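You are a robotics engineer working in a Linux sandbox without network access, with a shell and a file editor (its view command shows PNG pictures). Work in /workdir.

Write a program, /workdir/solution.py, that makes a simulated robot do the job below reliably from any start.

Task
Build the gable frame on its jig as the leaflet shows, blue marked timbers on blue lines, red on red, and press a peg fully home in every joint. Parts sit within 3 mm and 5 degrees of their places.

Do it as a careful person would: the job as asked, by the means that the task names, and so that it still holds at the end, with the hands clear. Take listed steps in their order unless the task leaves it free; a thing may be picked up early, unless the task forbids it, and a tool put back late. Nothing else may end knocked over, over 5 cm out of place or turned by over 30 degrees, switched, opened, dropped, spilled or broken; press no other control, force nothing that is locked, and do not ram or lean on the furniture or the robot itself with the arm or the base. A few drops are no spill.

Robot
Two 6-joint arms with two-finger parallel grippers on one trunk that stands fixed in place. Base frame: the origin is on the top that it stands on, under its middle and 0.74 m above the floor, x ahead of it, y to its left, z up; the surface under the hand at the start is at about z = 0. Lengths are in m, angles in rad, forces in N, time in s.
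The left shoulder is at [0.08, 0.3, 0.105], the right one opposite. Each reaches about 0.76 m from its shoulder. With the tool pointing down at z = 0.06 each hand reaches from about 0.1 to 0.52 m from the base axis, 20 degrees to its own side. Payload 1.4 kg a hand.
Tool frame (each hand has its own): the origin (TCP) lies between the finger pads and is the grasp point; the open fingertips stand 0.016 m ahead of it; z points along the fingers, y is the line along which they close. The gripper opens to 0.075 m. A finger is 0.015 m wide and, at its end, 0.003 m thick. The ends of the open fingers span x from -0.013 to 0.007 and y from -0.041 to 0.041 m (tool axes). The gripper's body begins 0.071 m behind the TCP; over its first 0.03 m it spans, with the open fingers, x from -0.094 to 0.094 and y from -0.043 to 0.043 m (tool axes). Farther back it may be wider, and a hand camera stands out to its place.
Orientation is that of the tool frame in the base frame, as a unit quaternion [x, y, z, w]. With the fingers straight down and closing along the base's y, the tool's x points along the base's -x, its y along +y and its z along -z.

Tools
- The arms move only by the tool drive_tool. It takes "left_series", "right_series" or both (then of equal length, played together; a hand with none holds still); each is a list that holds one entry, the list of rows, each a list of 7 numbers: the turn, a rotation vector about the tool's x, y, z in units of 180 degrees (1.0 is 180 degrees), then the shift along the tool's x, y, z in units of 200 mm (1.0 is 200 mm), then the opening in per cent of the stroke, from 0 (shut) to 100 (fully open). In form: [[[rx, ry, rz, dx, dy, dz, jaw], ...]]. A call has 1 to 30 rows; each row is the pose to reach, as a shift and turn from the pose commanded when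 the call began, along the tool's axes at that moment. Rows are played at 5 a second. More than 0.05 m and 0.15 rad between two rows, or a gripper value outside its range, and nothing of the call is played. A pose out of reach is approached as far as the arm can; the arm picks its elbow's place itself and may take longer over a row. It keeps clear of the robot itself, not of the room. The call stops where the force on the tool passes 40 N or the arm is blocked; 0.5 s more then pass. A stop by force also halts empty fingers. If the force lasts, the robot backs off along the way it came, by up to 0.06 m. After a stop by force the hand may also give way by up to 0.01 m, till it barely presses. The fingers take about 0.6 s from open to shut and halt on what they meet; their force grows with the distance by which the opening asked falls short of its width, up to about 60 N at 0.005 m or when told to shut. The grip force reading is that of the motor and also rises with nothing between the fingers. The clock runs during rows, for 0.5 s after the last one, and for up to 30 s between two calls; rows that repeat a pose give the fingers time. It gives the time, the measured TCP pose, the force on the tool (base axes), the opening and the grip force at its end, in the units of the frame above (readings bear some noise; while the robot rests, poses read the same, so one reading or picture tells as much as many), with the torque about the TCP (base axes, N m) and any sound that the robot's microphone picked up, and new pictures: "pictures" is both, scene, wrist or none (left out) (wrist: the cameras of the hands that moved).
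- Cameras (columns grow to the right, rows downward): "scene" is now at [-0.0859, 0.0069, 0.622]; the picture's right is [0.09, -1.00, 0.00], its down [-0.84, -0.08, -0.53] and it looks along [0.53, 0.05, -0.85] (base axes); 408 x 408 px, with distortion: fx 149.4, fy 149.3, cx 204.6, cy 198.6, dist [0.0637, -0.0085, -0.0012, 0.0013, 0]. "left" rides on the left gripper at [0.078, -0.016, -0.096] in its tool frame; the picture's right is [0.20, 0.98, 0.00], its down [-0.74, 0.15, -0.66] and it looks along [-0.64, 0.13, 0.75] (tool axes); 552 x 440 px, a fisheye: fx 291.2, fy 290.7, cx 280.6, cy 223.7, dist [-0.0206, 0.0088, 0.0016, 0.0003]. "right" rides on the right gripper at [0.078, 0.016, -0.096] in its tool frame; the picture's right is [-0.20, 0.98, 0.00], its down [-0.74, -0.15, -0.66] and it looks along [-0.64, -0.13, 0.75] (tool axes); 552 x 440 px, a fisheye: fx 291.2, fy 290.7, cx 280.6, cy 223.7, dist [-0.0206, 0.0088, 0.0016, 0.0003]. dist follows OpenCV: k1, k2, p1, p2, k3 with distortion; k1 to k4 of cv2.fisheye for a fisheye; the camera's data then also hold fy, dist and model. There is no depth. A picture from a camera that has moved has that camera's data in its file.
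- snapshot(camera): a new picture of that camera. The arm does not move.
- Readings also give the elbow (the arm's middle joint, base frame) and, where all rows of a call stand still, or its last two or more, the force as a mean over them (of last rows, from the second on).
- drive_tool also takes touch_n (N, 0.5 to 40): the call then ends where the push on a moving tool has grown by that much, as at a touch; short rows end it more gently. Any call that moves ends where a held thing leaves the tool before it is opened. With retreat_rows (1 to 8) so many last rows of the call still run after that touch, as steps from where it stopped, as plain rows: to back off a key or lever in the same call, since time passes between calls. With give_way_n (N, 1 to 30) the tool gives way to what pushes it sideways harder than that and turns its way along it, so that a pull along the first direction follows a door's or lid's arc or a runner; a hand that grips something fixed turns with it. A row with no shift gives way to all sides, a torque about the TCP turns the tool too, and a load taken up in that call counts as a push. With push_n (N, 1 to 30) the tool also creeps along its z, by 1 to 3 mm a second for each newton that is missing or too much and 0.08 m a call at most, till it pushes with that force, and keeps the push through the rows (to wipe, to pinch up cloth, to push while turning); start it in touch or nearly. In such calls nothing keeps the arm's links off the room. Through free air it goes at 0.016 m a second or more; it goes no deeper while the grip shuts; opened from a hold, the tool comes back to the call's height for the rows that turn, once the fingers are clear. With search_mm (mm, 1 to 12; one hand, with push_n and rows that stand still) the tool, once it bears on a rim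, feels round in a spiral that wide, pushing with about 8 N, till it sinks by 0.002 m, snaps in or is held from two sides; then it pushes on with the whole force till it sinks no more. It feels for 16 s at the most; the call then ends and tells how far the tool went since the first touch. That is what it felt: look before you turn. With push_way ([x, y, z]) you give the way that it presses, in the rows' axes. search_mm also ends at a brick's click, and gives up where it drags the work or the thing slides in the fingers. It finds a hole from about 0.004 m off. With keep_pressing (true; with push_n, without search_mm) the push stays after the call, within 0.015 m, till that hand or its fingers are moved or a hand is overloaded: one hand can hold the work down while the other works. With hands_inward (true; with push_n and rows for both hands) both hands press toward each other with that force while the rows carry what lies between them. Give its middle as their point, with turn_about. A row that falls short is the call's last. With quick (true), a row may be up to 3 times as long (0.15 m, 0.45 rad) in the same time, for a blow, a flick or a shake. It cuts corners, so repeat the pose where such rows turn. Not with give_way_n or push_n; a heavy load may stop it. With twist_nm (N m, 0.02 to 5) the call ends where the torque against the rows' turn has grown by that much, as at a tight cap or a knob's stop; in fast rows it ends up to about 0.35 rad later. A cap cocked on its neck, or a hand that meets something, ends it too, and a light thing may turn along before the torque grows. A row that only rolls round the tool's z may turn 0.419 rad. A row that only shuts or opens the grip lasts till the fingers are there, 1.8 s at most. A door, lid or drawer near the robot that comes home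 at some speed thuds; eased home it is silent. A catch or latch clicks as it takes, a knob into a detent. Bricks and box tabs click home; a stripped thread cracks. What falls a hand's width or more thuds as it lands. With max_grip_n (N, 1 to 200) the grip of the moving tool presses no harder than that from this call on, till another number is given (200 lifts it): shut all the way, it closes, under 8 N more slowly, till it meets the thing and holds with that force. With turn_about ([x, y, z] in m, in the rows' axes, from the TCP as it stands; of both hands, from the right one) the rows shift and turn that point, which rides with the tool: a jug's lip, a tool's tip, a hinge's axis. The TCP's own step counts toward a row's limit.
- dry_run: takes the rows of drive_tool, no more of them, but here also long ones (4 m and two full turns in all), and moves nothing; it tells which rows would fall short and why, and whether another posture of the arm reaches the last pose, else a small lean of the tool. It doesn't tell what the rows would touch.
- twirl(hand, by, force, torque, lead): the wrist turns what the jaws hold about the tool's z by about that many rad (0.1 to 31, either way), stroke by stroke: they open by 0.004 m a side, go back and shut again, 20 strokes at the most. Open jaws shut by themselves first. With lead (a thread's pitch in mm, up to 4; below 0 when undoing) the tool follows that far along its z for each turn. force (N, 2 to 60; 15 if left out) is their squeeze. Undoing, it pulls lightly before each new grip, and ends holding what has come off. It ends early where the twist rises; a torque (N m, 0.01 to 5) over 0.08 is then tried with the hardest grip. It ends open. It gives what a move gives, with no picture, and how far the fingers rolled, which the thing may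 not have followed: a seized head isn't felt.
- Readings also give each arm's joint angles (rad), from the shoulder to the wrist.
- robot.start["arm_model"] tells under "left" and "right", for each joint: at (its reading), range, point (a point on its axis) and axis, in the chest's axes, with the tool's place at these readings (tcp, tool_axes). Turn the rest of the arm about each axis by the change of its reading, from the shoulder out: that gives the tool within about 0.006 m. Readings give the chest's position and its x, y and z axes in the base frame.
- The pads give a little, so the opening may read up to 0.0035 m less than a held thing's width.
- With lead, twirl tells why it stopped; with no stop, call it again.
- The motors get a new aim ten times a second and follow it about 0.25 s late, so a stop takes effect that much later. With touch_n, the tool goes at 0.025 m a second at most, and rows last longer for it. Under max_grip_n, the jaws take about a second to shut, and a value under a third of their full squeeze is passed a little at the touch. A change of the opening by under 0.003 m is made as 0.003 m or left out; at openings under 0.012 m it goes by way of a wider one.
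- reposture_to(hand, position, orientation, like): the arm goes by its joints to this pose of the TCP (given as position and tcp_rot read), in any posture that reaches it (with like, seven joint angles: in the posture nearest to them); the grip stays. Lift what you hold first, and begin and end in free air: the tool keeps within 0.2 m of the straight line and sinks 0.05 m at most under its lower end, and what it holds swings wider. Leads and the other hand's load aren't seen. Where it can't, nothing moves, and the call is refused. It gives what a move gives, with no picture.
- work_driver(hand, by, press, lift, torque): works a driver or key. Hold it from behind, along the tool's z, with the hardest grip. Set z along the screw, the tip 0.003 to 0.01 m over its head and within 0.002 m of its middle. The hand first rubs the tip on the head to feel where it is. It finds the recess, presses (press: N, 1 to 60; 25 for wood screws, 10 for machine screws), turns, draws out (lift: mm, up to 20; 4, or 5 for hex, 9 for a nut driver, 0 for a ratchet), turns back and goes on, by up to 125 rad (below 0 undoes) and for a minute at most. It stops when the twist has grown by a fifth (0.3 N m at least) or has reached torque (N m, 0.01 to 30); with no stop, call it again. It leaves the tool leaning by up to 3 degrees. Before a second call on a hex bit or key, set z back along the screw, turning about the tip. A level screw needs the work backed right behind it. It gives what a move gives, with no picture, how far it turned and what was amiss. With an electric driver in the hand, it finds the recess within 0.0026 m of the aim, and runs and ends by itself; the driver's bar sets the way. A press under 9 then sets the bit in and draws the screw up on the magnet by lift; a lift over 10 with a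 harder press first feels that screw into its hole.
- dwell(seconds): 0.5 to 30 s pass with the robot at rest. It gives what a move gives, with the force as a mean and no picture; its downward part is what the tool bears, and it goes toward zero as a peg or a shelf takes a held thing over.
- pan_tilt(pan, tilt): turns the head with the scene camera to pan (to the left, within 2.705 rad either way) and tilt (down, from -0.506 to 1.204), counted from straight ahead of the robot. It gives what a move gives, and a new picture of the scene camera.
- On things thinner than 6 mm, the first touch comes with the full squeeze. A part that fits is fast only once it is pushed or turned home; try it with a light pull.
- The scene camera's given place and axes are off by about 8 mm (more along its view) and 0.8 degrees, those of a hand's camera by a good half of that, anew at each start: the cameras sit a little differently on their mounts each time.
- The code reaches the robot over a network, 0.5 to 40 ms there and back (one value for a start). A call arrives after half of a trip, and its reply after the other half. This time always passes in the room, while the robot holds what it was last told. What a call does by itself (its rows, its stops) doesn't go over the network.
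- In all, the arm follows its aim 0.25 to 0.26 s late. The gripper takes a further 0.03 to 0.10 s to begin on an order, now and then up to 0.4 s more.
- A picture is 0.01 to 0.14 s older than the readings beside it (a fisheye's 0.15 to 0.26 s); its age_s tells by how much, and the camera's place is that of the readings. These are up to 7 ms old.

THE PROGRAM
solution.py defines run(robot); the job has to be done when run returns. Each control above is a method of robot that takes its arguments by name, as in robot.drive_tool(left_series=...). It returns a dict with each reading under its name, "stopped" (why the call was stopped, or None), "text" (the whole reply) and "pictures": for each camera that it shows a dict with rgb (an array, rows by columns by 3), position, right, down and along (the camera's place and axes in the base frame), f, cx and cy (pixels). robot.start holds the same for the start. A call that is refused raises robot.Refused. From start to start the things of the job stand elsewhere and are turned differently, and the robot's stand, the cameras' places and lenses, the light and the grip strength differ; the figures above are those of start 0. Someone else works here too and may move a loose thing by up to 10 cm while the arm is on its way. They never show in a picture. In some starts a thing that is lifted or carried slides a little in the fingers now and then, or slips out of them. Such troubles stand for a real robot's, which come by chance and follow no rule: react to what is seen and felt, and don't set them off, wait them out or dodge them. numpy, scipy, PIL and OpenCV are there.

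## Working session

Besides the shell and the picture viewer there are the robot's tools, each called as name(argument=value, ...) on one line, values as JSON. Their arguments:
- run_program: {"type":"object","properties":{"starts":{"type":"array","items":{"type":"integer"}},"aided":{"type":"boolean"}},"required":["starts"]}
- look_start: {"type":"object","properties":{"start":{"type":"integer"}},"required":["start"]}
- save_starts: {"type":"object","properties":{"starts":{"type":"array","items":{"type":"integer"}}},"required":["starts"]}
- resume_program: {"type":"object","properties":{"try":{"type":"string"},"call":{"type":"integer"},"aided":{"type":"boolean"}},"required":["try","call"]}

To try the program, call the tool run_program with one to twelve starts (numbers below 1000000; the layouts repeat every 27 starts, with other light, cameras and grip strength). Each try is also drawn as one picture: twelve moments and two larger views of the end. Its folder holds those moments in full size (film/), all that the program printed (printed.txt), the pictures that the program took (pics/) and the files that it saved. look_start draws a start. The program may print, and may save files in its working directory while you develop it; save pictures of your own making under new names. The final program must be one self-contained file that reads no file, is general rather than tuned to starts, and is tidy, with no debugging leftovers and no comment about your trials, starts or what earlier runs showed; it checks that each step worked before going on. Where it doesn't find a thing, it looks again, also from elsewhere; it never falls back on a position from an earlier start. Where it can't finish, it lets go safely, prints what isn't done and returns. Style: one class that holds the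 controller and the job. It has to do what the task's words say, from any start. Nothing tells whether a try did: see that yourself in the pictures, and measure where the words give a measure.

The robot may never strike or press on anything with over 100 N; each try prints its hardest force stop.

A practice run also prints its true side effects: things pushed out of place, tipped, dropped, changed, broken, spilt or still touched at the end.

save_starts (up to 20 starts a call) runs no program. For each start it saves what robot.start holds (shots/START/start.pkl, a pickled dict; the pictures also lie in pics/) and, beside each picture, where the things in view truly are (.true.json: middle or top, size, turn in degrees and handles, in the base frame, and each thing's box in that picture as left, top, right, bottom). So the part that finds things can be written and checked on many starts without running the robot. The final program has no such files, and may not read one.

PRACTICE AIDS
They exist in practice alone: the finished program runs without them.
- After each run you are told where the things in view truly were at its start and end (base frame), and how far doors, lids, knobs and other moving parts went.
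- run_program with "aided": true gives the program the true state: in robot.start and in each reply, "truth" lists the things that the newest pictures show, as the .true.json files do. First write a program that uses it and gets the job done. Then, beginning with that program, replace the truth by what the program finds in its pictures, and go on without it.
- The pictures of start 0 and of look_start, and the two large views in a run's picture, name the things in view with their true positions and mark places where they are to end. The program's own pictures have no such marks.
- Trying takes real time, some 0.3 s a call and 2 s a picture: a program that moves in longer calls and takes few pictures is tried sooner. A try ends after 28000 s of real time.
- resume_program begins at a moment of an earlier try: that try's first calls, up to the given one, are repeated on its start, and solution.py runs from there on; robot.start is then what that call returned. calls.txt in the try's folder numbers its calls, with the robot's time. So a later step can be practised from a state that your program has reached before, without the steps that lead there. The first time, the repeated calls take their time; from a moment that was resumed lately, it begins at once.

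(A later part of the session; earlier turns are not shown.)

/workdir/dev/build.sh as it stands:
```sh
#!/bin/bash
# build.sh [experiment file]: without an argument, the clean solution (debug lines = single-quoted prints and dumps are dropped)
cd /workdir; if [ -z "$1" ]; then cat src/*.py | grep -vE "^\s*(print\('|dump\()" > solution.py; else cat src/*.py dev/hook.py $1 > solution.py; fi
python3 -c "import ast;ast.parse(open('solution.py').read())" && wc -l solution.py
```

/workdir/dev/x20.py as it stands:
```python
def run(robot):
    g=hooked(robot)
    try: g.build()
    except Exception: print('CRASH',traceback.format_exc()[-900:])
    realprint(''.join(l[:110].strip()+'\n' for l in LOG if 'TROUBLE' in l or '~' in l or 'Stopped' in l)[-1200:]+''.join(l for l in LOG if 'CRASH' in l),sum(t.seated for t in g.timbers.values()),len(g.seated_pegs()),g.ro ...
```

```bash
cd /workdir; cat src/a_geometry.py src/b_parts.py
```

```text
"""Builds the timber gable frame on its jig and presses a peg into every joint.

Both arms are first calibrated against the lines on the jig. Every timber and peg is then found
with the hand cameras, measured again in the hand, and steered to its place by sight.
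Poses are 4x4 matrices in the base frame; twists are (rotation vector, shift) about a pivot.
"""
import contextlib
import itertools
from collections import namedtuple
from types import SimpleNamespace

import cv2
import numpy as np
from scipy.spatial.transform import Rotation

MM = 0.001
X, Y, Z = 0, 1, 2


# ---------------------------------------------------------------------------------- geometry

def spin(axis, angle):
    """Turn about one of the coordinate axes; takes arrays of angles too."""
    angle = np.asarray(angle, float)
    pose = np.zeros(angle.shape + (4, 4)) + np.eye(4)
    i, j = (axis + 1) % 3, (axis + 2) % 3
    pose[..., i, i] = pose[..., j, j] = np.cos(angle)
    pose[..., j, i], pose[..., i, j] = np.sin(angle), -np.sin(angle)
    return pose


def shift(x=0.0, y=0.0, z=0.0):
    """Pure shift; takes arrays too."""
    step = np.stack(np.broadcast_arrays(x, y, z), -1)
    pose = np.zeros(step.shape[:-1] + (4, 4)) + np.eye(4)
    pose[..., :3, 3] = step
    return pose


def place(pose):
    return pose[..., :3, 3]


def heading(pose):
    return np.arctan2(pose[..., 1, 0], pose[..., 0, 0])


def level(pose, z):
    """The pose laid flat at height z."""
    return shift(pose[..., 0, 3], pose[..., 1, 3], z) @ spin(Z, heading(pose))


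def apply(pose, points):
    return points @ np.swapaxes(pose[..., :3, :3], -1, -2) + pose[..., None, :3, 3]


def motion(twist, pivot):
    """The rigid motion that a twist about the pivot stands for."""
    twist = np.asarray(twist, float)
    pose = np.zeros(twist.shape[:-1] + (4, 4)) + np.eye(4)
    pose[..., :3, :3] = Rotation.from_rotvec(twist[..., :3]).as_matrix()
    pose[..., :3, 3] = pivot - pose[..., :3, :3] @ pivot + twist[..., 3:]
    return pose


def twist_between(start, end):
    """The twist about the start's origin that leads to the end."""
    turn = Rotation.from_matrix(end[..., :3, :3] @ np.swapaxes(start[..., :3, :3], -1, -2))
    return np.concatenate([turn.as_rotvec(), place(end) - place(start)], -1)


def norm(vectors):
    return np.linalg.norm(vectors, axis=-1)


def unit(vectors):
    return vectors / (norm(vectors)[..., None] + 1e-12)


def spread(turns, shifts, frame=np.eye(4)):
    """Covariance of a twist from its standard deviations along the axes of a frame."""
    axes = np.kron(np.eye(2), frame[:3, :3])
    return axes @ np.diag(np.square(np.r_[turns, shifts])) @ axes.T


def flat_spread(turn, slide):
    """Covariance of the twist of a thing that lies flat."""
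    return spread([0.004, 0.004, turn], [slide, slide, MM])


def around(corners, z, count=12):
    """Points at height z on the sides of a polygon, so many on each."""
    shares = np.linspace(0, 1, count, endpoint=False)[:, None, None]
    ring = (corners + (np.roll(corners, -1, 0) - corners) * shares).swapaxes(0, 1).reshape(-1, 2)
    return np.c_[ring, np.full(len(ring), z)]


def outside(corners, points):
    """About how far points lie outside a convex polygon, seen from above; negative within it."""
    along = unit(np.roll(corners, -1, 0) - corners)
    normals = np.c_[along[:, 1], -along[:, 0]]
    return (points[..., :2] @ normals.T - (corners * normals).sum(1)).max(-1)


def grid(*axes):
    """All combinations of the values, as one flat array for each axis."""
    return np.reshape(np.meshgrid(*axes, indexing="ij"), (len(axes), -1))


def offspring(rows, count, scale, rng):
    """The rows, followed by so many scattered copies of each: one round of a random search."""
    copies = np.repeat(rows, count, 0)
    return np.vstack([rows, copies + scale * rng.normal(size=copies.shape)])


def eased(length):
    """Shares of a way that is so many full steps long, with a soft start and a softer end."""
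    count = int(np.ceil(length + min(1.5 * length, 2.2) + 1e-6))
    steps = np.minimum(1, np.minimum(0.5 * np.arange(1, count + 1), 0.15 * 2.0**np.arange(count)[::-1]))
    return np.cumsum(steps) / steps.sum()


inv = np.linalg.inv


# -------------------------------------------------------------------------------------- arms

SIDE = {"left": 1, "right": -1}
LOWER = np.array([-2.5, -1.53, 0.5, -1.5359, -1.5359, -2.059])  # the elbow is never let straight
UPPER = np.array([2.5, 2.05, 3.05, 1.5359, 1.5359, 2.059])
JOINT_AXES = (Z, Y, Y, Y, Z, Z)
SHOULDER, UPPER_ARM, FOREARM, ELBOW_RISE, WRIST = 0.02, 0.264, 0.245, 0.06, 0.074
FLANGE = shift(0.044, 0, 0.1663)
STROKE, FINGERTIP = 0.075, 0.016
STIFFNESS = np.array([80, 80, 80, 10, 10, 10])  # of the joints' servos (N m per rad)
DOWN = spin(Y, np.pi)
# Sections of a finger in the tool frame (mm): z, from x, to x, thickness.
FINGER = ((16, -8, 6, 3), (-8, -18, 7, 9), (-50, -47, 8, 31), (-66, -58, 8, 31))
# The gripper's body: its outline in the tool's x and z, and half its width.
BODY, BODY_HALF = np.array([(14, -66), (-96, -53), (-96, -110), (14, -110)]) * MM, 48 * MM
FOOT_PLATE = np.array([0.036, 0.1, 0.01])  # half the size of the plate that an arm stands on


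def arm_base(hand):
    return np.array([0.06, 0.3 * SIDE[hand], 0.105])


def body_gap(points):
    """Least distance of each set of points from the head's pole, the arms' feet and the plates under those."""
    off_plate = np.abs(np.abs(points) - (*arm_base("left")[:2], 0.048))
    gaps = [norm(points[..., :2]) - 0.075, norm(off_plate[..., :2]) - 0.06, norm(np.maximum(off_plate - FOOT_PLATE, 0))]
    return np.minimum.reduce(gaps).min(-1)


def links(hand, q):
    """The frames of the six joints and of the tool."""
    q = np.moveaxis(q, -1, 0)
    steps = (shift(*arm_base(hand)) @ spin(Z, q[0]),
             shift(SHOULDER) @ spin(Y, q[1]),
             shift(z=UPPER_ARM) @ spin(Y, q[2] - np.pi / 2),
             shift(FOREARM, 0, ELBOW_RISE) @ spin(Y, q[3]),
             shift(WRIST) @ spin(Z, q[4]),
             spin(Y, np.pi / 2) @ spin(Z, q[5]),
             FLANGE)
    return list(itertools.accumulate(steps, np.matmul))


def forward(hand, q):
    return links(hand, q)[-1]


def inverse(hand, tool):
    """Joint angles for a tool pose; NaN where the arm is too short."""
    wrist = place(tool @ inv(FLANGE)) - arm_base(hand)
    yaw = np.arctan2(wrist[..., 1], wrist[..., 0])
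    local = spin(Z, -yaw) @ tool
    bend = np.arcsin(np.clip(local[..., 1, 2], -1, 1))
    pitch = np.arctan2(-local[..., 2, 2], local[..., 0, 2])
    out = norm(wrist[..., :2]) - SHOULDER - WRIST * np.cos(pitch)
    up = wrist[..., 2] + WRIST * np.sin(pitch)
    span, fore = np.hypot(out, up), np.hypot(FOREARM, ELBOW_RISE)
    with np.errstate(invalid="ignore"):
        lift = np.arctan2(out, up) - np.arccos((UPPER_ARM**2 + span**2 - fore**2) / (2 * UPPER_ARM * span))
        elbow = np.arccos((span**2 - UPPER_ARM**2 - fore**2) / (2 * UPPER_ARM * fore))
    elbow = elbow + np.arctan2(ELBOW_RISE, FOREARM)
    roll = heading(spin(Y, -np.pi / 2) @ spin(Z, -bend) @ spin(Y, -pitch) @ local)
    return np.stack([yaw, lift, elbow, pitch - lift - elbow + np.pi / 2, bend, roll], -1)


def slack(q):
    """How far the joints are from their limits; negative where the pose is out of reach."""
    return np.nan_to_num(np.minimum(q - LOWER, UPPER - q).min(-1), nan=-1.0)


def jacobian(hand, q, pivot):
    """Twist about the pivot for each joint, as columns."""
    frames = links(hand, q)
    axes = np.stack([frame[..., :3, axis] for frame, axis in zip(frames, JOINT_AXES)], -2)
    levers = pivot[..., None, :] - np.stack([place(frame) for frame in frames[:6]], -2)
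    return np.swapaxes(np.concatenate([axes, np.cross(axes, levers)], -1), -1, -2)


def strain(hand, q, point, force):
    """How far the aims must lie beyond the joints for a point of the tool to press with this force."""
    return force @ jacobian(hand, q, apply(forward(hand, q), point[None])[0])[3:] / STIFFNESS


def gravity_torque(hand, q):
    """Rough torque of the arm's own weight on each joint, which makes the links sag."""
    frames = links(hand, q)
    torque = 0.0
    for last, centre, mass in ((1, (0, 0, 0.13), 1.4), (2, (0.12, 0, 0.03), 1.0),
                               (3, (0.05, 0, 0), 0.7), (5, (0, 0, 0.07), 0.75)):
        lift = jacobian(hand, q, place(frames[last] @ shift(*centre)))[..., 5, :]
        torque = torque - 9.81 * mass * lift * (np.arange(6) <= last)
    return torque


def upright(hand, position, pitch=0.0, roll=0.0, lean=0.0):
    """A tool pose that points down, then is pitched away from its arm, leaned and rolled."""
    position = np.asarray(position, float)
    out = position - arm_base(hand)
    return (shift(*np.moveaxis(position, -1, 0)) @ spin(Z, np.arctan2(out[..., 1], out[..., 0]))
            @ spin(Y, -np.asarray(pitch)) @ spin(X, lean) @ DOWN @ spin(Z, roll))


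def finger_points(openings):
    """Close-set points on the fingers at these openings and on the body's underside, in the tool frame."""
    z, x0, x1, thick = (np.interp([16, 12, 8, 3, -2, -8, -15, -23, -34], [s[0] for s in FINGER[::-1]], column) * MM
                        for column in np.transpose(FINGER[::-1]))
    points = [np.stack(np.broadcast_arrays(np.linspace(x0, x1, 6), side * (opening / 2 + out * thick), z), -1)
              for opening in openings for side in (-1, 1) for out in (0, 1)]
    underside = [around(BODY, y, 7)[:8, [X, Z, Y]] for y in np.linspace(-BODY_HALF, BODY_HALF, 9)]
    return np.vstack([np.reshape(points, (-1, 3)), *underside])


def gripper_solids(opening):
    """The fingers and the gripper's body in the tool frame, each as two rings of points."""
    def ring(z, x0, x1, y0, y1):
        return around(np.array([(x0, y0), (x1, y0), (x1, y1), (x0, y1)]) * MM, z * MM, 3)

    solids = [np.vstack([around(BODY, y, 3)[:, [X, Z, Y]] for y in (-BODY_HALF, BODY_HALF)])]
    for side in (-1, 1):
        rings = [ring(z, x0, x1, side * opening / MM / 2, side * (opening / MM / 2 + thick))
                 for z, x0, x1, thick in FINGER]
        solids += [np.vstack(pair) for pair in zip(rings, rings[1:])]
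    return solids


# ------------------------------------------------------------------------------ jig and parts
# The jig's frame lies on its top face in the middle of the tie beam, with x toward the apex and
# y toward the blue side. A timber's frame lies in the middle of its top face, x along it.
# A peg's frame lies on its axis where the head meets the shank, with z toward the tip.

HALF, HEIGHT = 11 * MM, 20 * MM
HOLE_RADIUS, NOTCH_PLAY, MARK_HALF = 4.05 * MM, 0.25 * MM, (11 * MM, 9 * MM)
HEAD, SHANK, HEAD_RADIUS, SHANK_RADIUS, TIP_RADIUS = np.array([16, 19, 6.5, 4, 2.8]) * MM
PEG_BALANCE = 2.6 * MM  # a peg's weight lies this far within its head
BOARD = np.array([[-153, -204], [185, -204], [185, 204], [-153, 204]]) * MM
BOARD_TOP, PIN_RADIUS, PIN_HEIGHT = 12 * MM, 5 * MM, 8 * MM
PINS = np.array([(x, side * y) for side in (1, -1)
                 for x, y in ((0, 191), (-17, 135), (17, 75), (-121, 88), (-121, 122))]) * MM
LEAFLET, LEAFLET_SLOPE = np.array([(0, -210), (297, -210), (297, 210), (0, 210)]) * MM, np.radians(62)
RED, WHITE, BLUE, WOOD, OAK = range(5)

# In the leaflet's order: middle (mm) and heading (degrees) on the jig, length along the centre
# line (mm), slant of the two ends, colour, and place of the mark (mm).
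TIMBERS = {
    "tie beam": ((0, 0), 90, 370, (0, 0), WHITE, None),
    "blue post": ((-62, 105), 0, 146, (0, 0), BLUE, -51.5),
    "red post": ((-62, -105), 0, 146, (0, 0), RED, -51.5),
    "blue brace": ((-32.5, 72.5), -45, 123, (1, -1), BLUE, 0),
    "red brace": ((-32.5, -72.5), 45, 123, (-1, 1), RED, 0),
    "blue rafter": ((62.3, 87.7), -45, 270, (0, 0), BLUE, -35),
    "red rafter": ((62.3, -87.7), 45, 270, (0, 0), RED, -35),
    "collar beam": ((72, 0), 90, 187.1, (-1, 1), WHITE, None),
}
# Lower timber, upper timber, and the place of the peg on the jig (mm); the joints with the most play come last.
JOINTS = [(lower.format(colour), upper.format(colour), (x, side * y))
          for lower, upper, x, y in (("tie beam", "{} rafter", 0, 150), ("{} rafter", "collar beam", 72, 78),
                                     ("tie beam", "{} brace", 0, 40), ("{} post", "{} brace", -65, 105),
                                     ("tie beam", "{} post", 0, 105))
          for colour, side in (("red", -1), ("blue", 1))] + [("blue rafter", "red rafter", (150, 0))]


def trace(corners, z, channel, skip=()):
    """Edge points round a polygon, as rows of place, direction and picture channel.

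    The brighter side of an edge lies to the left of its direction."""
    rows = []
    for i, (a, b) in enumerate(zip(corners, np.roll(corners, -1, 0))):
        length = norm(b - a)
        count = int(length / (5 * MM if length > 35 * MM else 3 * MM))
        if i not in skip:
            rows += [[*(a + unit(b - a) * at), z, *unit(b - a), 0, channel]
                     for at in np.linspace(3 * MM, length - 3 * MM, count * (count > 2))]
    return np.array(rows).reshape(-1, 7)


def rim(centre, count=16):
    """Edge points round a peg hole."""
    angle = np.arange(count) * 2 * np.pi / count
    out = np.stack([np.cos(angle), np.sin(angle), 0 * angle], -1)
    return np.c_[centre + HOLE_RADIUS * out, np.cross(out, [0, 0, 1]), np.full(count, WOOD)]


def moved(pose, edges):
    return np.c_[apply(pose, edges[:, :3]), edges[:, 3:6] @ pose[:3, :3].T, edges[:, 6]]


def strip(start, end):
    """Corners of a stretch of timber between two cuts, each given as place and slant."""
    return np.array([(at + slant * y, y) for (at, slant), y in
                     ((start, -HALF), (end, -HALF), (end, HALF), (start, HALF))])


def flat_thing(name, outline, height, faces, holes, colour=WHITE, mark=None):
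    """A timber or the peg block: its top faces, holes and mark give the edges that a camera sees."""
    holes = np.array(holes)
    edges = [trace(face, 0, WOOD) for face in faces] + [rim(hole) for hole in holes]
    keys = [(WHITE, hole) for hole in holes]
    if mark is not None:
        corners = np.array([(-1, -1), (-1, 1), (1, 1), (1, -1)]) * MARK_HALF + (mark, 0)
        edges = [part[np.abs(part[:, 0] - mark) > MARK_HALF[0] + 2 * MM] for part in edges]
        edges.append(trace(corners, 0.25 * MM, WOOD, skip=(1, 3)))
        keys.append((colour, np.array([mark, 0, 0])))
    return SimpleNamespace(name=name, outline=outline, height=height, faces=faces, holes=holes, keys=keys,
                           edges=np.vstack(edges), pose=None, last_seen=None, seated=False)


def block_model():
    outline = np.array([(-1, -1), (1, -1), (1, 1), (-1, 1)]) * (107.5 * MM, 35 * MM)
    holes = [(x * MM, y * MM, 0) for x in range(-90, 91, 36) for y in (-18, 18)]
    return flat_thing("peg block", outline, 26 * MM, [outline], holes)


def timber_model(name):
    """A timber with its notches, its seat on the jig, and the timber that it meets at each hole."""
    middle, angle, length, slants, colour, mark = TIMBERS[name]
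    seat = shift(*np.multiply(middle, MM), HEIGHT) @ spin(Z, np.radians(angle))
    ends = [(-length * MM / 2, slants[0]), (length * MM / 2, slants[1])]
    holes, cuts, mates = [], list(ends), []
    for lower, upper, at in JOINTS:
        if name in (lower, upper):
            along = (inv(seat) @ [*np.multiply(at, MM), 0, 1])[0]
            holes.append((along, 0, -HEIGHT / 2 if name == lower else 0))
            mates.append(upper if name == lower else lower)
            if name == lower:
                cross = np.radians(TIMBERS[upper][1] - angle)
                reach = (HALF + NOTCH_PLAY) / abs(np.sin(cross))
                cuts += [(min(along + way * reach, ends[1][0]), 1 / np.tan(cross)) for way in (-1, 1)]
    cuts.sort()
    faces = [strip(a, b) for a, b in zip(cuts[::2], cuts[1::2]) if b[0] - a[0] > MM]
    timber = flat_thing(name, strip(*ends), HEIGHT, faces, holes, colour, mark if mark is None else mark * MM)
    timber.seat, timber.mates, timber.colour, timber.length = seat, mates, colour, length * MM
    timber.rolled_about = np.zeros(3)
    return timber


def jig_lines(timbers):
    """Points on the outlines that are drawn on the jig, away from their crossings."""
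    parts = [moved(t.seat @ shift(z=-HEIGHT), trace(t.outline, 0, t.colour)) for t in timbers]
    gaps = [[np.abs(outside(other.outline, apply(inv(other.seat), part[:, :3]))) > 4 * MM
             for other in timbers if other is not timber] for part, timber in zip(parts, timbers)]
    return np.vstack([part[np.all(gap, 0)] for part, gap in zip(parts, gaps)])


def peg_outline(shoulder):
    """Edge points of a peg's silhouette as rows of place and direction: across, in depth, and along the peg.

    The head's shoulder has its points at the given angles."""
    rows = [(side * (HEAD_RADIUS if z < 0 else SHANK_RADIUS), 0, z * MM, 0, 0, side)
            for side in (1, -1) for z in (*range(-13, 0, 3), *range(6, 16, 3))]
    for z, radius, way, angles in ((-HEAD, HEAD_RADIUS - MM, -1, (-0.8, -0.4, 0, 0.4, 0.8)),
                                   (0, HEAD_RADIUS - 0.2 * MM, 1, shoulder), (SHANK, TIP_RADIUS, 1, (-0.6, 0, 0.6))):
        rows += [(radius * np.sin(a), way * radius * np.cos(a), z, -way * np.cos(a), np.sin(a), 0) for a in angles]
    return np.array(rows)


PEG_OUTLINE, PEG_STATIONS = peg_outline((-1, 1)), np.linspace(-HEAD, SHANK - 2 * MM, 12)
HEAD_OUTLINE = np.array([row for row in peg_outline((-1, -0.6, -0.2, 0.2, 0.6, 1)) if row[2] <= 0])
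SHANK_OUTLINE = PEG_OUTLINE[PEG_OUTLINE[:, 2] > 0]


def new_peg(pose, score):
    return SimpleNamespace(name="peg", pose=pose, score=score, seated=False, joint=None, presses=0)


def standing(peg):
    return peg.pose[2, 2] < -0.95


def spine(pose):
    """Points along a peg's axis, from the head to the tip."""
    return apply(pose, np.outer(PEG_STATIONS, [0, 0, 1]))


def tip_of(pose):
    return place(pose @ shift(z=SHANK))


def keel(thing):
    """Points within a peg or a timber at half its height."""
    if thing.name == "peg":
        return spine(thing.pose)
    return apply(thing.pose, around(thing.outline * (1, 0.7), -HEIGHT / 2, 24))


def overlap(pose, other):
    """Whether two pegs at these poses would take up the same room, seen from above."""
    return norm(spine(pose)[:, None, :2] - spine(other)[:, :2]).min() < 6 * MM


def resting(relief, x, y, yaw):
    """Poses in which pegs come to rest on the relief, with their tips toward the heading yaw."""
    tilts = np.linspace(-0.9, 0.9, 25)
    poses = shift(x, y) @ spin(Z, yaw)
    axes = apply(poses[..., None, :, :], spine(spin(Y, np.pi / 2 + tilts)))
    radii = np.outer(np.cos(tilts), np.where(PEG_STATIONS < MM, HEAD_RADIUS, SHANK_RADIUS))
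    lifts = (height(relief, axes) + radii - axes[..., 2]).max(-1)
    lowest = (lifts + PEG_BALANCE * np.sin(tilts)).argmin(-1)
    lift = np.take_along_axis(lifts, lowest[..., None], -1)[..., 0]
    return shift(z=lift) @ poses @ spin(Y, np.pi / 2 + tilts[lowest])


def on_table(points):
    return (np.abs(points[..., :2] - (0.36, 0.08)) < (0.4, 0.59)).all(-1)


def cell(points):
    """Column and row in a relief, which is a map of heights over the table at a millimetre a cell."""
    return np.clip(np.round(points[..., :2] / MM + (150, 800)).astype(np.int32), 0, (999, 1599))


def height(relief, points):
    column, row = np.moveaxis(cell(points), -1, 0)
    return relief[row, column] * MM


def solids(thing, pose):
    """The thing as prisms, each given by the ring of points round either of its ends."""
    if thing.name != "peg":
        return [apply(pose, np.vstack([around(thing.outline, z) for z in (0, -thing.height)]))]
    ring = rim(0, 8)[:, :3] / HOLE_RADIUS
    return [apply(pose, np.vstack([radius * ring, radius * ring + (0, 0, end)]))
            for radius, end in ((HEAD_RADIUS, -HEAD), (SHANK_RADIUS, SHANK))]
```

```bash
cd /workdir; cat src/i_pegs.py src/j_job.py
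```

```text
    # ---- taking up pegs

    @staticmethod
    def peg_grips(width, styles=PLAIN_GRIPS):
        """Tool poses in a lying peg's frame for its shank, its head or its ends, what speaks against each,
        and which of them let the right hand pass it to the left one."""
        ends, shank = width == HEAD + SHANK, width == 2 * SHANK_RADIUS
        turn, clear, tilt, lean, skew, aside, across = (styles * [1, 1, 1, 1 - ends, 1 - shank, 1 - shank, 1]).T
        tools = (spin(Y, np.pi / 2) @ spin(Z, turn + skew + ends * np.pi / 2) @ spin(X, lean) @ spin(Y, tilt)
                 @ shift(MM + aside, across, -FINGERTIP))
        points = apply(tools, finger_points([width + PEG_ROOM]))
        depth = HEAD_RADIUS - clear - points[..., 0].max(1)
        beside, above = (np.where(points[..., 0] + depth[:, None] > -reach, points[..., 2], 1).min(1)
                         for reach in (HEAD_RADIUS + MM, 24 * MM))
        tools = shift(depth, 0, 3.5 * MM - beside if shank else (SHANK * ends - HEAD) / 2) @ tools
        off_centre, off_middle = np.abs(aside) + np.abs(skew) * width / 2, np.abs(across) + np.abs(skew) * 5 * MM
        costs = (((6 * MM - depth) / (3 * MM))**2 + 2 * ends + (off_centre / (3 * MM))**2 + (off_middle / (2 * MM))**2
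                 + (np.maximum(np.abs(tilt) - 0.6, 0) / 0.15)**2 + (lean / 0.15)**2 * (1 - ends))
        sound = ((lean == 0) | (clear < MM)) & (np.abs(lean) < 0.27) & (depth > -2 * MM)
        sound &= (off_centre < 7 * MM) & (off_middle < 5 * MM)
        q = np.nan_to_num(inverse("right", MEETING @ tools))
        handy = shank & (beside - above < 2.6 * MM) & (slack(q) > 0.1) & (np.abs(q[:, 4]) < HANDOVER_BEND)
        return tools, np.where(sound, costs, np.inf), handy

    @staticmethod
    def head_grip(tilt):
        """The pose in the tool frame of a peg that is held by its head, with the tip tilted toward the camera."""
        return shift(-1.5 * MM, 0, FINGERTIP) @ spin(Y, tilt) @ shift(z=5 * MM + 7 * MM * np.abs(np.sin(tilt)))

    def plan_head_grip(self, arm, poses, reliefs, tilts=HEAD_TILTS):
        """For each pose of a standing peg and each tilt, the least cost of holding its head, and the turn for that."""
        turns = np.arange(0, 2 * np.pi, 0.1)
        tools = poses[:, None, None] @ spin(Z, turns) @ inv(self.head_grip(np.array(tilts)))[:, None]
        bend, roll = np.moveaxis(np.nan_to_num(self.joints(arm, tools)[..., 4:]), -1, 0)
        costs = self.costs(arm, tools, [2 * HEAD_RADIUS + PEG_ROOM], reliefs) + 4 * bend**2 + roll**2 / 2
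        return costs.min(-1) + (np.array(tilts) / 0.4)**2, turns[costs.argmin(-1)]

    def plan_side_grip(self, arm, peg, width, reliefs, thorough):
        """The best of the plain grips of this width on a lying peg, or the best that a search finds."""
        styles, scale = PLAIN_GRIPS, GRIP_SPREAD
        if thorough:
            styles = np.repeat(styles[styles[:, 1] < MM], 30, 0)
            styles = np.vstack([PLAIN_GRIPS, styles + scale * self.rng.normal(size=styles.shape)])
        for _ in range(5 if thorough else 1):
            tools, costs, handy = self.peg_grips(width, styles)
            handy &= arm is self.right
            costs += self.costs(arm, peg.pose @ tools, [width, width + PEG_ROOM], reliefs) + 5 * ~handy
            order, scale = np.argsort(costs)[:12], 0.6 * scale
            styles = offspring(styles[order], 20, scale, self.rng)
        return Plan(costs[order[0]], peg, arm, tools[order[0]], width, handy[order[0]])

    def plan_peg(self, peg, reliefs, thorough=False):
        """The best grip on a peg, with the tool's pose in the peg's frame; a handy grip leads on to a joint."""
        plans = []
        for arm in (self.right, self.left):
            if standing(peg):
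                homes = np.array([self.home(joint) for joint in ([peg.joint] if peg.joint else self.open_joints())])
                costs, turns = self.plan_head_grip(arm, np.r_[peg.pose[None], homes], reliefs)
                total = costs[0] + costs[1:].min(0)
                tool = spin(Z, turns[0, total.argmin()]) @ inv(self.head_grip(HEAD_TILTS[total.argmin()]))
                plans.append(Plan(total.min() - 20, peg, arm, tool, 2 * HEAD_RADIUS, True))
            elif norm(place(peg.pose) - arm_base(arm.hand)) < REACH:
                plans += [self.plan_side_grip(arm, peg, width, reliefs, thorough)
                          for width in (2 * SHANK_RADIUS, 2 * HEAD_RADIUS, HEAD + SHANK)]
        return min(plans, key=lambda plan: plan.cost, default=Plan(np.inf, peg))

    def improve(self, plan):
        """Looks harder for a way to get at a lying peg whose plain grips are awkward."""
        peg, reliefs = plan.thing, self.widened(plan.thing)
        if plan.cost > PLAIN and not standing(peg):
            plan = self.plan_peg(peg, reliefs, thorough=True)
            plan = self.or_push(plan, reliefs, lambda pose: self.plan_peg(new_peg(pose, 1), reliefs).cost)
        return self.feasible(plan)

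    def close_in(self, arm, peg, tool, opening):
        """Brings the fingers close over a peg; gives the view from there and the peg as that shows it."""
        planned = peg.pose
        view = self.reach_for(arm, planned @ tool)
        self.review(view)
        self.lose(peg, place(planned))
        seen = self.detect_pegs([view], place(planned))
        same = [new for new in seen if norm(spine(new.pose) - spine(planned)).max() < 7 * MM]
        if not same:
            raise Trouble("a peg has moved")
        peg, arm.opening = same[0], opening
        fingers = apply(peg.pose @ tool, finger_points([opening - 2 * MM]))
        if (height(self.relief(self.things()), fingers) > fingers[:, 2] + 4 * MM).sum() > 2:
            self.pegs, self.stirred = self.pegs + [peg], None
            raise Trouble("a peg lies closer to something than it seemed")
        view = self.steer(arm, view, shift(z=0.018) @ peg.pose @ tool, pace=0.008, look=True)
        if not standing(peg):
            peg.pose = fit_peg(view, peg.pose, spread([0.003, 0.003, 0.05], [MM, MM, 0.1 * MM])).pose
        return view, peg

    def pick_peg(self, plan):
        arm = plan.arm
        view, peg = self.close_in(arm, plan.thing, plan.tool, plan.width + PEG_ROOM)
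        tool = shift(z=0 if standing(peg) else -1.5 * MM) @ peg.pose @ plan.tool
        self.descend(arm, view, tool, 0.005)
        self.grasp(arm, peg, inv(tool) @ peg.pose, plan.width)
        self.lift(arm)
        print('   picked', self.robot.n, round(float(peg.score), 2), arm.width)

    def relocate(self, plan):
        """Brings a peg to a better place."""
        if plan.way is None:
            self.pick_peg(plan)
            self.lay_handy(plan.arm)
        else:
            self.push(plan)

    def lay_handy(self, arm):
        """Lays the held peg down where the right hand gets a good grip on its shank."""
        reliefs, (tools, costs, handy) = self.widened(arm.held), self.peg_grips(2 * SHANK_RADIUS)
        poses = self.free_spots(arm.held, reliefs, spin(Y, np.pi / 2))
        total = self.costs(arm, poses @ inv(arm.grip), [arm.width + PEG_ROOM], reliefs)
        total += 3 * norm(place(poses) - place(self.tool(arm)))
        grips = tools[np.argsort(costs + 99 * ~handy)[:3]]
        total += self.costs(self.right, poses[:, None] @ grips, [2 * SHANK_RADIUS + PEG_ROOM], reliefs).min(1)
        if np.isinf(total.min()):
            raise Trouble("there is no handy place for a peg")
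        self.lay_down(arm, poses[total.argmin()])

    def arm_error(self, view):
        """Where the jig and the frame show the tool to be, in the frame of the tool as it is reckoned."""
        with contextlib.suppress(Trouble):
            self.localise(view)
        return inv(self.tool(view.arm)) @ self.view_tool(view)

    def hand_over(self, tilt):
        """The left hand takes the head of the peg that the right one holds out; the right camera measures that grip."""
        left, right, grip = self.left, self.right, self.head_grip(tilt)
        across = unit(np.cross(right.grip[:3, 2], [0, 0, 1]))
        right.grip[:3, :2] = np.c_[np.cross(across, right.grip[:3, 2]), across]
        right_error = self.arm_error(self.travel(right, MEETING @ inv(right.grip), look=True))
        self.check_hold(right)
        left.opening, tool = 0.026, self.tool(right) @ right_error @ right.grip @ spin(Z, np.pi / 2) @ inv(grip)
        self.travel(left, tool @ shift(z=-APPROACH))
        view = self.move(left, tool @ shift(z=-0.02), pace=0.008, look=True)
        left_error = self.arm_error(view)
        self.steer(left, view, tool, pace=0.006)
        if self.shut(left, 2 * HEAD_RADIUS):
            left.held, left.grip, right.held = right.held, grip, None
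            view, tool = self.set_opening(right, 0.04, look=True), self.tool(left) @ left_error
            view.pose = self.tool(right) @ right_error @ self.mount(right)
            view.free = hide(view, view.free, [apply(tool, solid) for solid in gripper_solids(left.width)], 1)
            cov = spread([0.01, 0.02, 0.01], [2 * MM, 0.1 * MM, 2.5 * MM], tool)
            fit = fit_peg(view, tool @ grip, cov, SHANK_OUTLINE)
            print('   across', self.robot.n, fit.count, round(fit.share, 2), (place(inv(tool @ grip) @ fit.pose) * 1e3).round(1))
            if fit.share > 0.55:
                left.grip = inv(tool) @ fit.pose
        else:
            self.set_opening(left, 0.03)
        self.move(left, self.tool(left, left.want) @ shift(z=-APPROACH), pace=0.012)
        if left.held is None:
            raise Trouble("the left hand missed a peg")

    # ---- driving pegs home

    def open_joints(self):
        return [joint for joint in JOINTS if joint not in [peg.joint for peg in self.pegs]]

    def home(self, joint):
        """The pose of a peg that is home in a joint."""
        return shift(*self.hole(joint[1], joint[0])) @ DOWN

    def measure_peg(self, view, doubt):
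        """Measures how a peg that is held by the head sits in the fingers, save for its distance from the camera."""
        arm, tool = view.arm, self.view_tool(view)
        axes = tool.copy()
        axes[:3, 2] = unit(tip_of(tool @ arm.grip) - place(view.pose))
        axes[:3, 0] = unit(np.cross(axes[:3, 1], axes[:3, 2]))
        fit = fit_peg(view, tool @ arm.grip, spread([0.003] * 3, [doubt, doubt / 2, 0.01 * MM], axes), SHANK_OUTLINE)
        if fit.share < 0.4 and doubt > MM:  # it may have slid a long way
            fit = fit_peg(view, tool @ arm.grip, spread([0.003] * 3, [4 * MM, MM, 0.01 * MM], axes), SHANK_OUTLINE)
        if fit.share > 0.7:
            arm.grip = inv(tool) @ fit.pose
        print('    measured', fit.count, round(fit.share, 2), (tip_of(arm.grip) * 1e3).round(1))

    def peg_error(self, view, doubt=0):
        """Adds to the view the held peg's tip, how far that is off its hole, and how high over its home.

        With a doubt (m), the peg is first measured in the fingers."""
        self.check_hold(view.arm)
        if doubt:
            self.measure_peg(view, doubt)
        view.tip = tip_of(self.view_tool(self.localise(view)) @ view.arm.grip)
        miss = view.tip - tip_of(self.home(view.arm.held.joint))
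        view.off, view.high = norm(miss[:2]), miss[2]
        print('    ', self.robot.n, (miss * 1e3).round(1))
        return view

    def slide_on_ray(self, view, way, length):
        """Corrects the held peg's distance from the camera, so that its tip goes so far this way."""
        ray = unit(view.tip - place(view.pose))
        view.arm.grip = shift(*length / (ray @ way) * ray @ self.view_tool(view)[:3, :3]) @ view.arm.grip

    def enter_hole(self, arm, turn):
        """Steers the held peg's tip into its hole.

        Where it lands on the rim, that tells its distance from the camera and how it drifts on the way down."""
        def goal(high):
            return shift(z=high) @ self.home(arm.held.joint) @ spin(Z, turn) @ inv(arm.grip)

        self.park(self.other(arm))
        view, offset = self.travel(arm, goal(SHANK + 0.02), look=True), np.zeros(3)
        for attempt in range(9):
            self.peg_error(view, 1.5 * MM)
            for _ in range(4 if attempt else 3):
                view = self.steer(arm, view, goal(SHANK + (5 if attempt else 6) * MM), pace=0.006, look=True)
                if self.peg_error(view, 0.4 * MM).off < MM:
                    break
            self.steer(arm, view, shift(*offset) @ goal(SHANK - 9 * MM), pace=0.004)
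            self.bear(arm, tip_of(arm.grip), 16)
            view = self.peg_error(self.ease(arm, look=True))
            hidden = sample(view.oak, project(view, view.tip + np.outer((1, 2, 3), [0, 0, MM]))).max() < 0.5
            print('    tip', sample(view.oak, project(view, view.tip + np.outer((1, 2, 3), [0, 0, MM]))))
            if hidden and view.high < SHANK - 2 * MM and view.off < 5 * MM:
                way = unit((view.tip - place(view.pose)) * (1, 1, 0))
                self.slide_on_ray(view, way, (place(goal(0) @ arm.grip) - view.tip) @ way)
                print('   entered', attempt, (tip_of(arm.grip) * 1e3).round(1))
                return
            self.slide_on_ray(view, np.eye(3)[Z], 0.75 * np.clip(SHANK - view.high, -5 * MM, 5 * MM))
            miss = (tip_of(self.view_tool(view) @ arm.grip) - place(self.home(arm.held.joint))) * (1, 1, 0)
            offset = np.clip(offset - 0.4 * miss, -2.5 * MM, 2.5 * MM)
            view = self.move(arm, shift(z=0.016) @ self.tool(arm), pace=0.008, look=True)
        raise Trouble("a peg does not find its hole")

    def press_peg(self, arm):
        """Presses the held peg home, works the timbers into line where it sticks, lets go and looks how it sits."""
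        peg, tip = arm.held, tip_of(arm.grip)
        for attempt in range(3):
            with contextlib.suppress(Trouble):  # the robot ends a press that is too much for its joints
                self.bear(arm, tip, 26)
                if attempt or peg.presses:
                    self.wiggle(arm, tip, np.diag([0.03, 0.03, 0]), 2, 26)
                    self.bear(arm, tip, 34)
            view = self.peg_error(self.ease(arm, look=True))
            if view.high < 3 * MM or attempt == 2:
                break
            toward = np.clip(self.hole(*peg.joint[:2]) - view.tip, -4 * MM, 4 * MM)[:2]
            self.wiggle(arm, tip, np.diag([0.05, 0.05, 0]), 3.5 + 0.7 * (attempt + peg.presses), 4, toward)
        print('  clearance', -apply(inv(arm.grip), finger_points([0]))[:, 2].max() * 1e3)
        peg.presses += 1
        self.check_peg(self.leave_peg(arm, look=True), peg)

    def leave_peg(self, arm, **options):
        """Lets go of a peg that stands in its joint."""
        peg = arm.held
        view = self.let_go(arm, 2 * HEAD_RADIUS + PEG_ROOM, **options)
        peg.pose = self.home(peg.joint)
        self.pegs.append(peg)
        return view

    def check_peg(self, view, peg):
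        """Measures how far a peg stands out of its joint and notes whether it is home; an unclear one is not."""
        self.localise(view)
        home = self.home(peg.joint)
        ray = place(home) - place(view.pose)
        cov = spread([0.005] * 3, [0.2 * MM, MM, 5 * MM], spin(Z, np.arctan2(ray[1], ray[0])))
        fit = fit_peg(view, shift(z=4 * MM) @ home, cov, HEAD_OUTLINE)
        oak = sample(view.oak, project(view, spine(home)[:5])).mean()
        print('  checked', self.robot.n, fit.count, round(fit.share, 2), oak.round(2), ((place(fit.pose) - place(home)) * 1e3).round(1))
        if oak < 0.3 and fit.share < 0.6:
            self.lose(peg, place(home))
            raise Trouble("a peg is not in its joint")
        peg.pose = fit.pose if fit.share >= 0.6 else shift(z=4 * MM) @ home
        peg.seated = peg.pose[2, 3] - home[2, 3] < (1.2 + 0.4 * peg.presses) * MM or peg.presses > 5

    def press_again(self, arm, peg, tool):
        """Takes another look at a peg that stands in its joint and, if it is not home, presses it by the head."""
        view = self.reach_for(arm, peg.pose @ tool)
        self.check_peg(view, peg)
        if peg.seated:
            return
        arm.opening = 2 * HEAD_RADIUS + PEG_ROOM
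        for lift in (0.02, 0, 0, 0):
            view = self.localise(self.steer(arm, view, shift(z=lift) @ peg.pose @ tool, pace=0.006, look=True))
            print('    regrip', self.robot.n, ((place(self.view_tool(view)) - place(peg.pose @ tool)) * 1e3).round(1))
            if norm(place(self.view_tool(view)) - place(peg.pose @ tool)) < 1.8 * MM:
                break
        self.grasp(arm, peg, inv(self.view_tool(view)) @ peg.pose, 2 * HEAD_RADIUS)
        self.press_peg(arm)

    def load_peg(self, plan):
        """Gets a peg into a hand by its head and chooses its joint; gives that arm and its turn about the peg."""
        stood = standing(plan.thing)
        self.pick_peg(plan)
        if stood:
            arm, joints, tilts = plan.arm, self.open_joints(), [np.arcsin(plan.arm.grip[0, 2])]
        else:
            arm, joints, tilts = self.left, self.open_joints()[:1], HEAD_TILTS
        homes = np.array([self.home(joint) for joint in joints])
        costs, turns = self.plan_head_grip(arm, homes, self.widened(None), tilts)
        joint, tilt = np.unravel_index(costs.argmin(), costs.shape)
        print('   joint', joints[joint], tilts[tilt], costs.min().round(1), 'nominal', tip_of(self.head_grip(tilts[tilt])) * 1e3)
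        if arm.held is None:
            self.hand_over(tilts[tilt])
        arm.held.joint = joints[joint]
        return arm, turns[joint, tilt]

    def place_peg(self):
        """Brings one more peg home, the easiest first."""
        done = len(self.seated_pegs())
        for _ in range(12):
            self.look_round()
            for passes in (1, 2):
                if len(self.pegs) == done:
                    self.take_stock(passes)
            plans = [self.plan_peg(peg, self.widened(peg)) for peg in self.pegs if not peg.seated]
            if not plans:
                raise Trouble("no more pegs are to be seen")
            plan = min(plans, key=lambda plan: min(plan.cost, 100) + 100 * max(CLEARLY - plan.thing.score, 0))
            plan = self.improve(plan)
            print('peg', self.robot.n, round(plan.cost, 1), plan.arm.hand, round(plan.width, 3), plan.handy, place(plan.thing.pose) * 1e3, inv(plan.tool)[:3, 2], plan.way)
            if plan.thing.joint:
                self.press_again(plan.arm, plan.thing, plan.tool)
            elif plan.handy:
                arm, turn = self.load_peg(plan)
                self.enter_hole(arm, turn)
                self.press_peg(arm)
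            else:
                self.relocate(plan)
            if len(self.seated_pegs()) > done:
                return
        raise Trouble("a peg does not get home")

    # ---- the whole job

    def build(self):
        """Does the job in the leaflet's order, ends with the hands clear, and tells what is not done."""
        try:
            for arm in self.arms:
                self.persist(self.calibrate, arm, tries=3)
            self.persist(self.take_stock, tries=3)
            dump(self, 'survey.pkl')
            for timber in self.timbers.values():
                self.persist(self.fit_timber, timber)
                dump(self, f't{sum(t.seated for t in self.timbers.values()) - 1}.pkl')
            while len(self.seated_pegs()) < len(JOINTS):
                self.persist(self.place_peg)
                dump(self, f'p{len(self.seated_pegs()) - 1}.pkl')
            self.persist(self.inspect, tries=3)
        except Trouble as trouble:
            print(f"Stopped: {trouble}.")
        finally:
            self.stand_clear()
            self.report()

    def inspect(self):
        """Looks over the finished frame; a timber that is not seen in its seat counts as not seated."""
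        unseen = set(self.timbers)
        for view in self.survey(self.left, np.array([place(t.pose) for t in self.timbers.values()]), 8, passes=4):
            with contextlib.suppress(Trouble):
                unseen -= {name for name, fit in self.localise(view).fits.items() if fit.count > 8 and fit.share > 0.7}
            print('inspect', self.robot.n, unseen)
            if not unseen:
                return
        for name in unseen:
            self.timbers[name].seated = False

    def stand_clear(self):
        """Lays down whatever the hands still hold and takes them away from the frame."""
        with contextlib.suppress(Trouble):
            self.persist(self.recover, tries=3)
        for arm in self.arms:
            with contextlib.suppress(Trouble):
                self.persist(self.park, arm, tries=2)

    def report(self):
        pegged = [peg.joint for peg in self.seated_pegs() if peg.pose[2, 3] < self.home(peg.joint)[2, 3] + 3 * MM]
        undone = [f"the {name} is not in its seat" for name, timber in self.timbers.items() if not timber.seated]
        undone += [f"no peg is home in the joint of {lower} and {upper}" for lower, upper, at in JOINTS
                   if (lower, upper, at) not in pegged]
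        print("Not done: " + "; ".join(undone) + "." if undone else "The frame is built and every peg is home.")


def run(robot):
    GableBuilder(robot).build()
```

```bash
cd /workdir; dev/build.sh dev/x20.py; du -sh runs; df -h . | tail -1
```

```text
2374 solution.py
15G	runs
/dev/vda        252G   17G   65G  21% /
```

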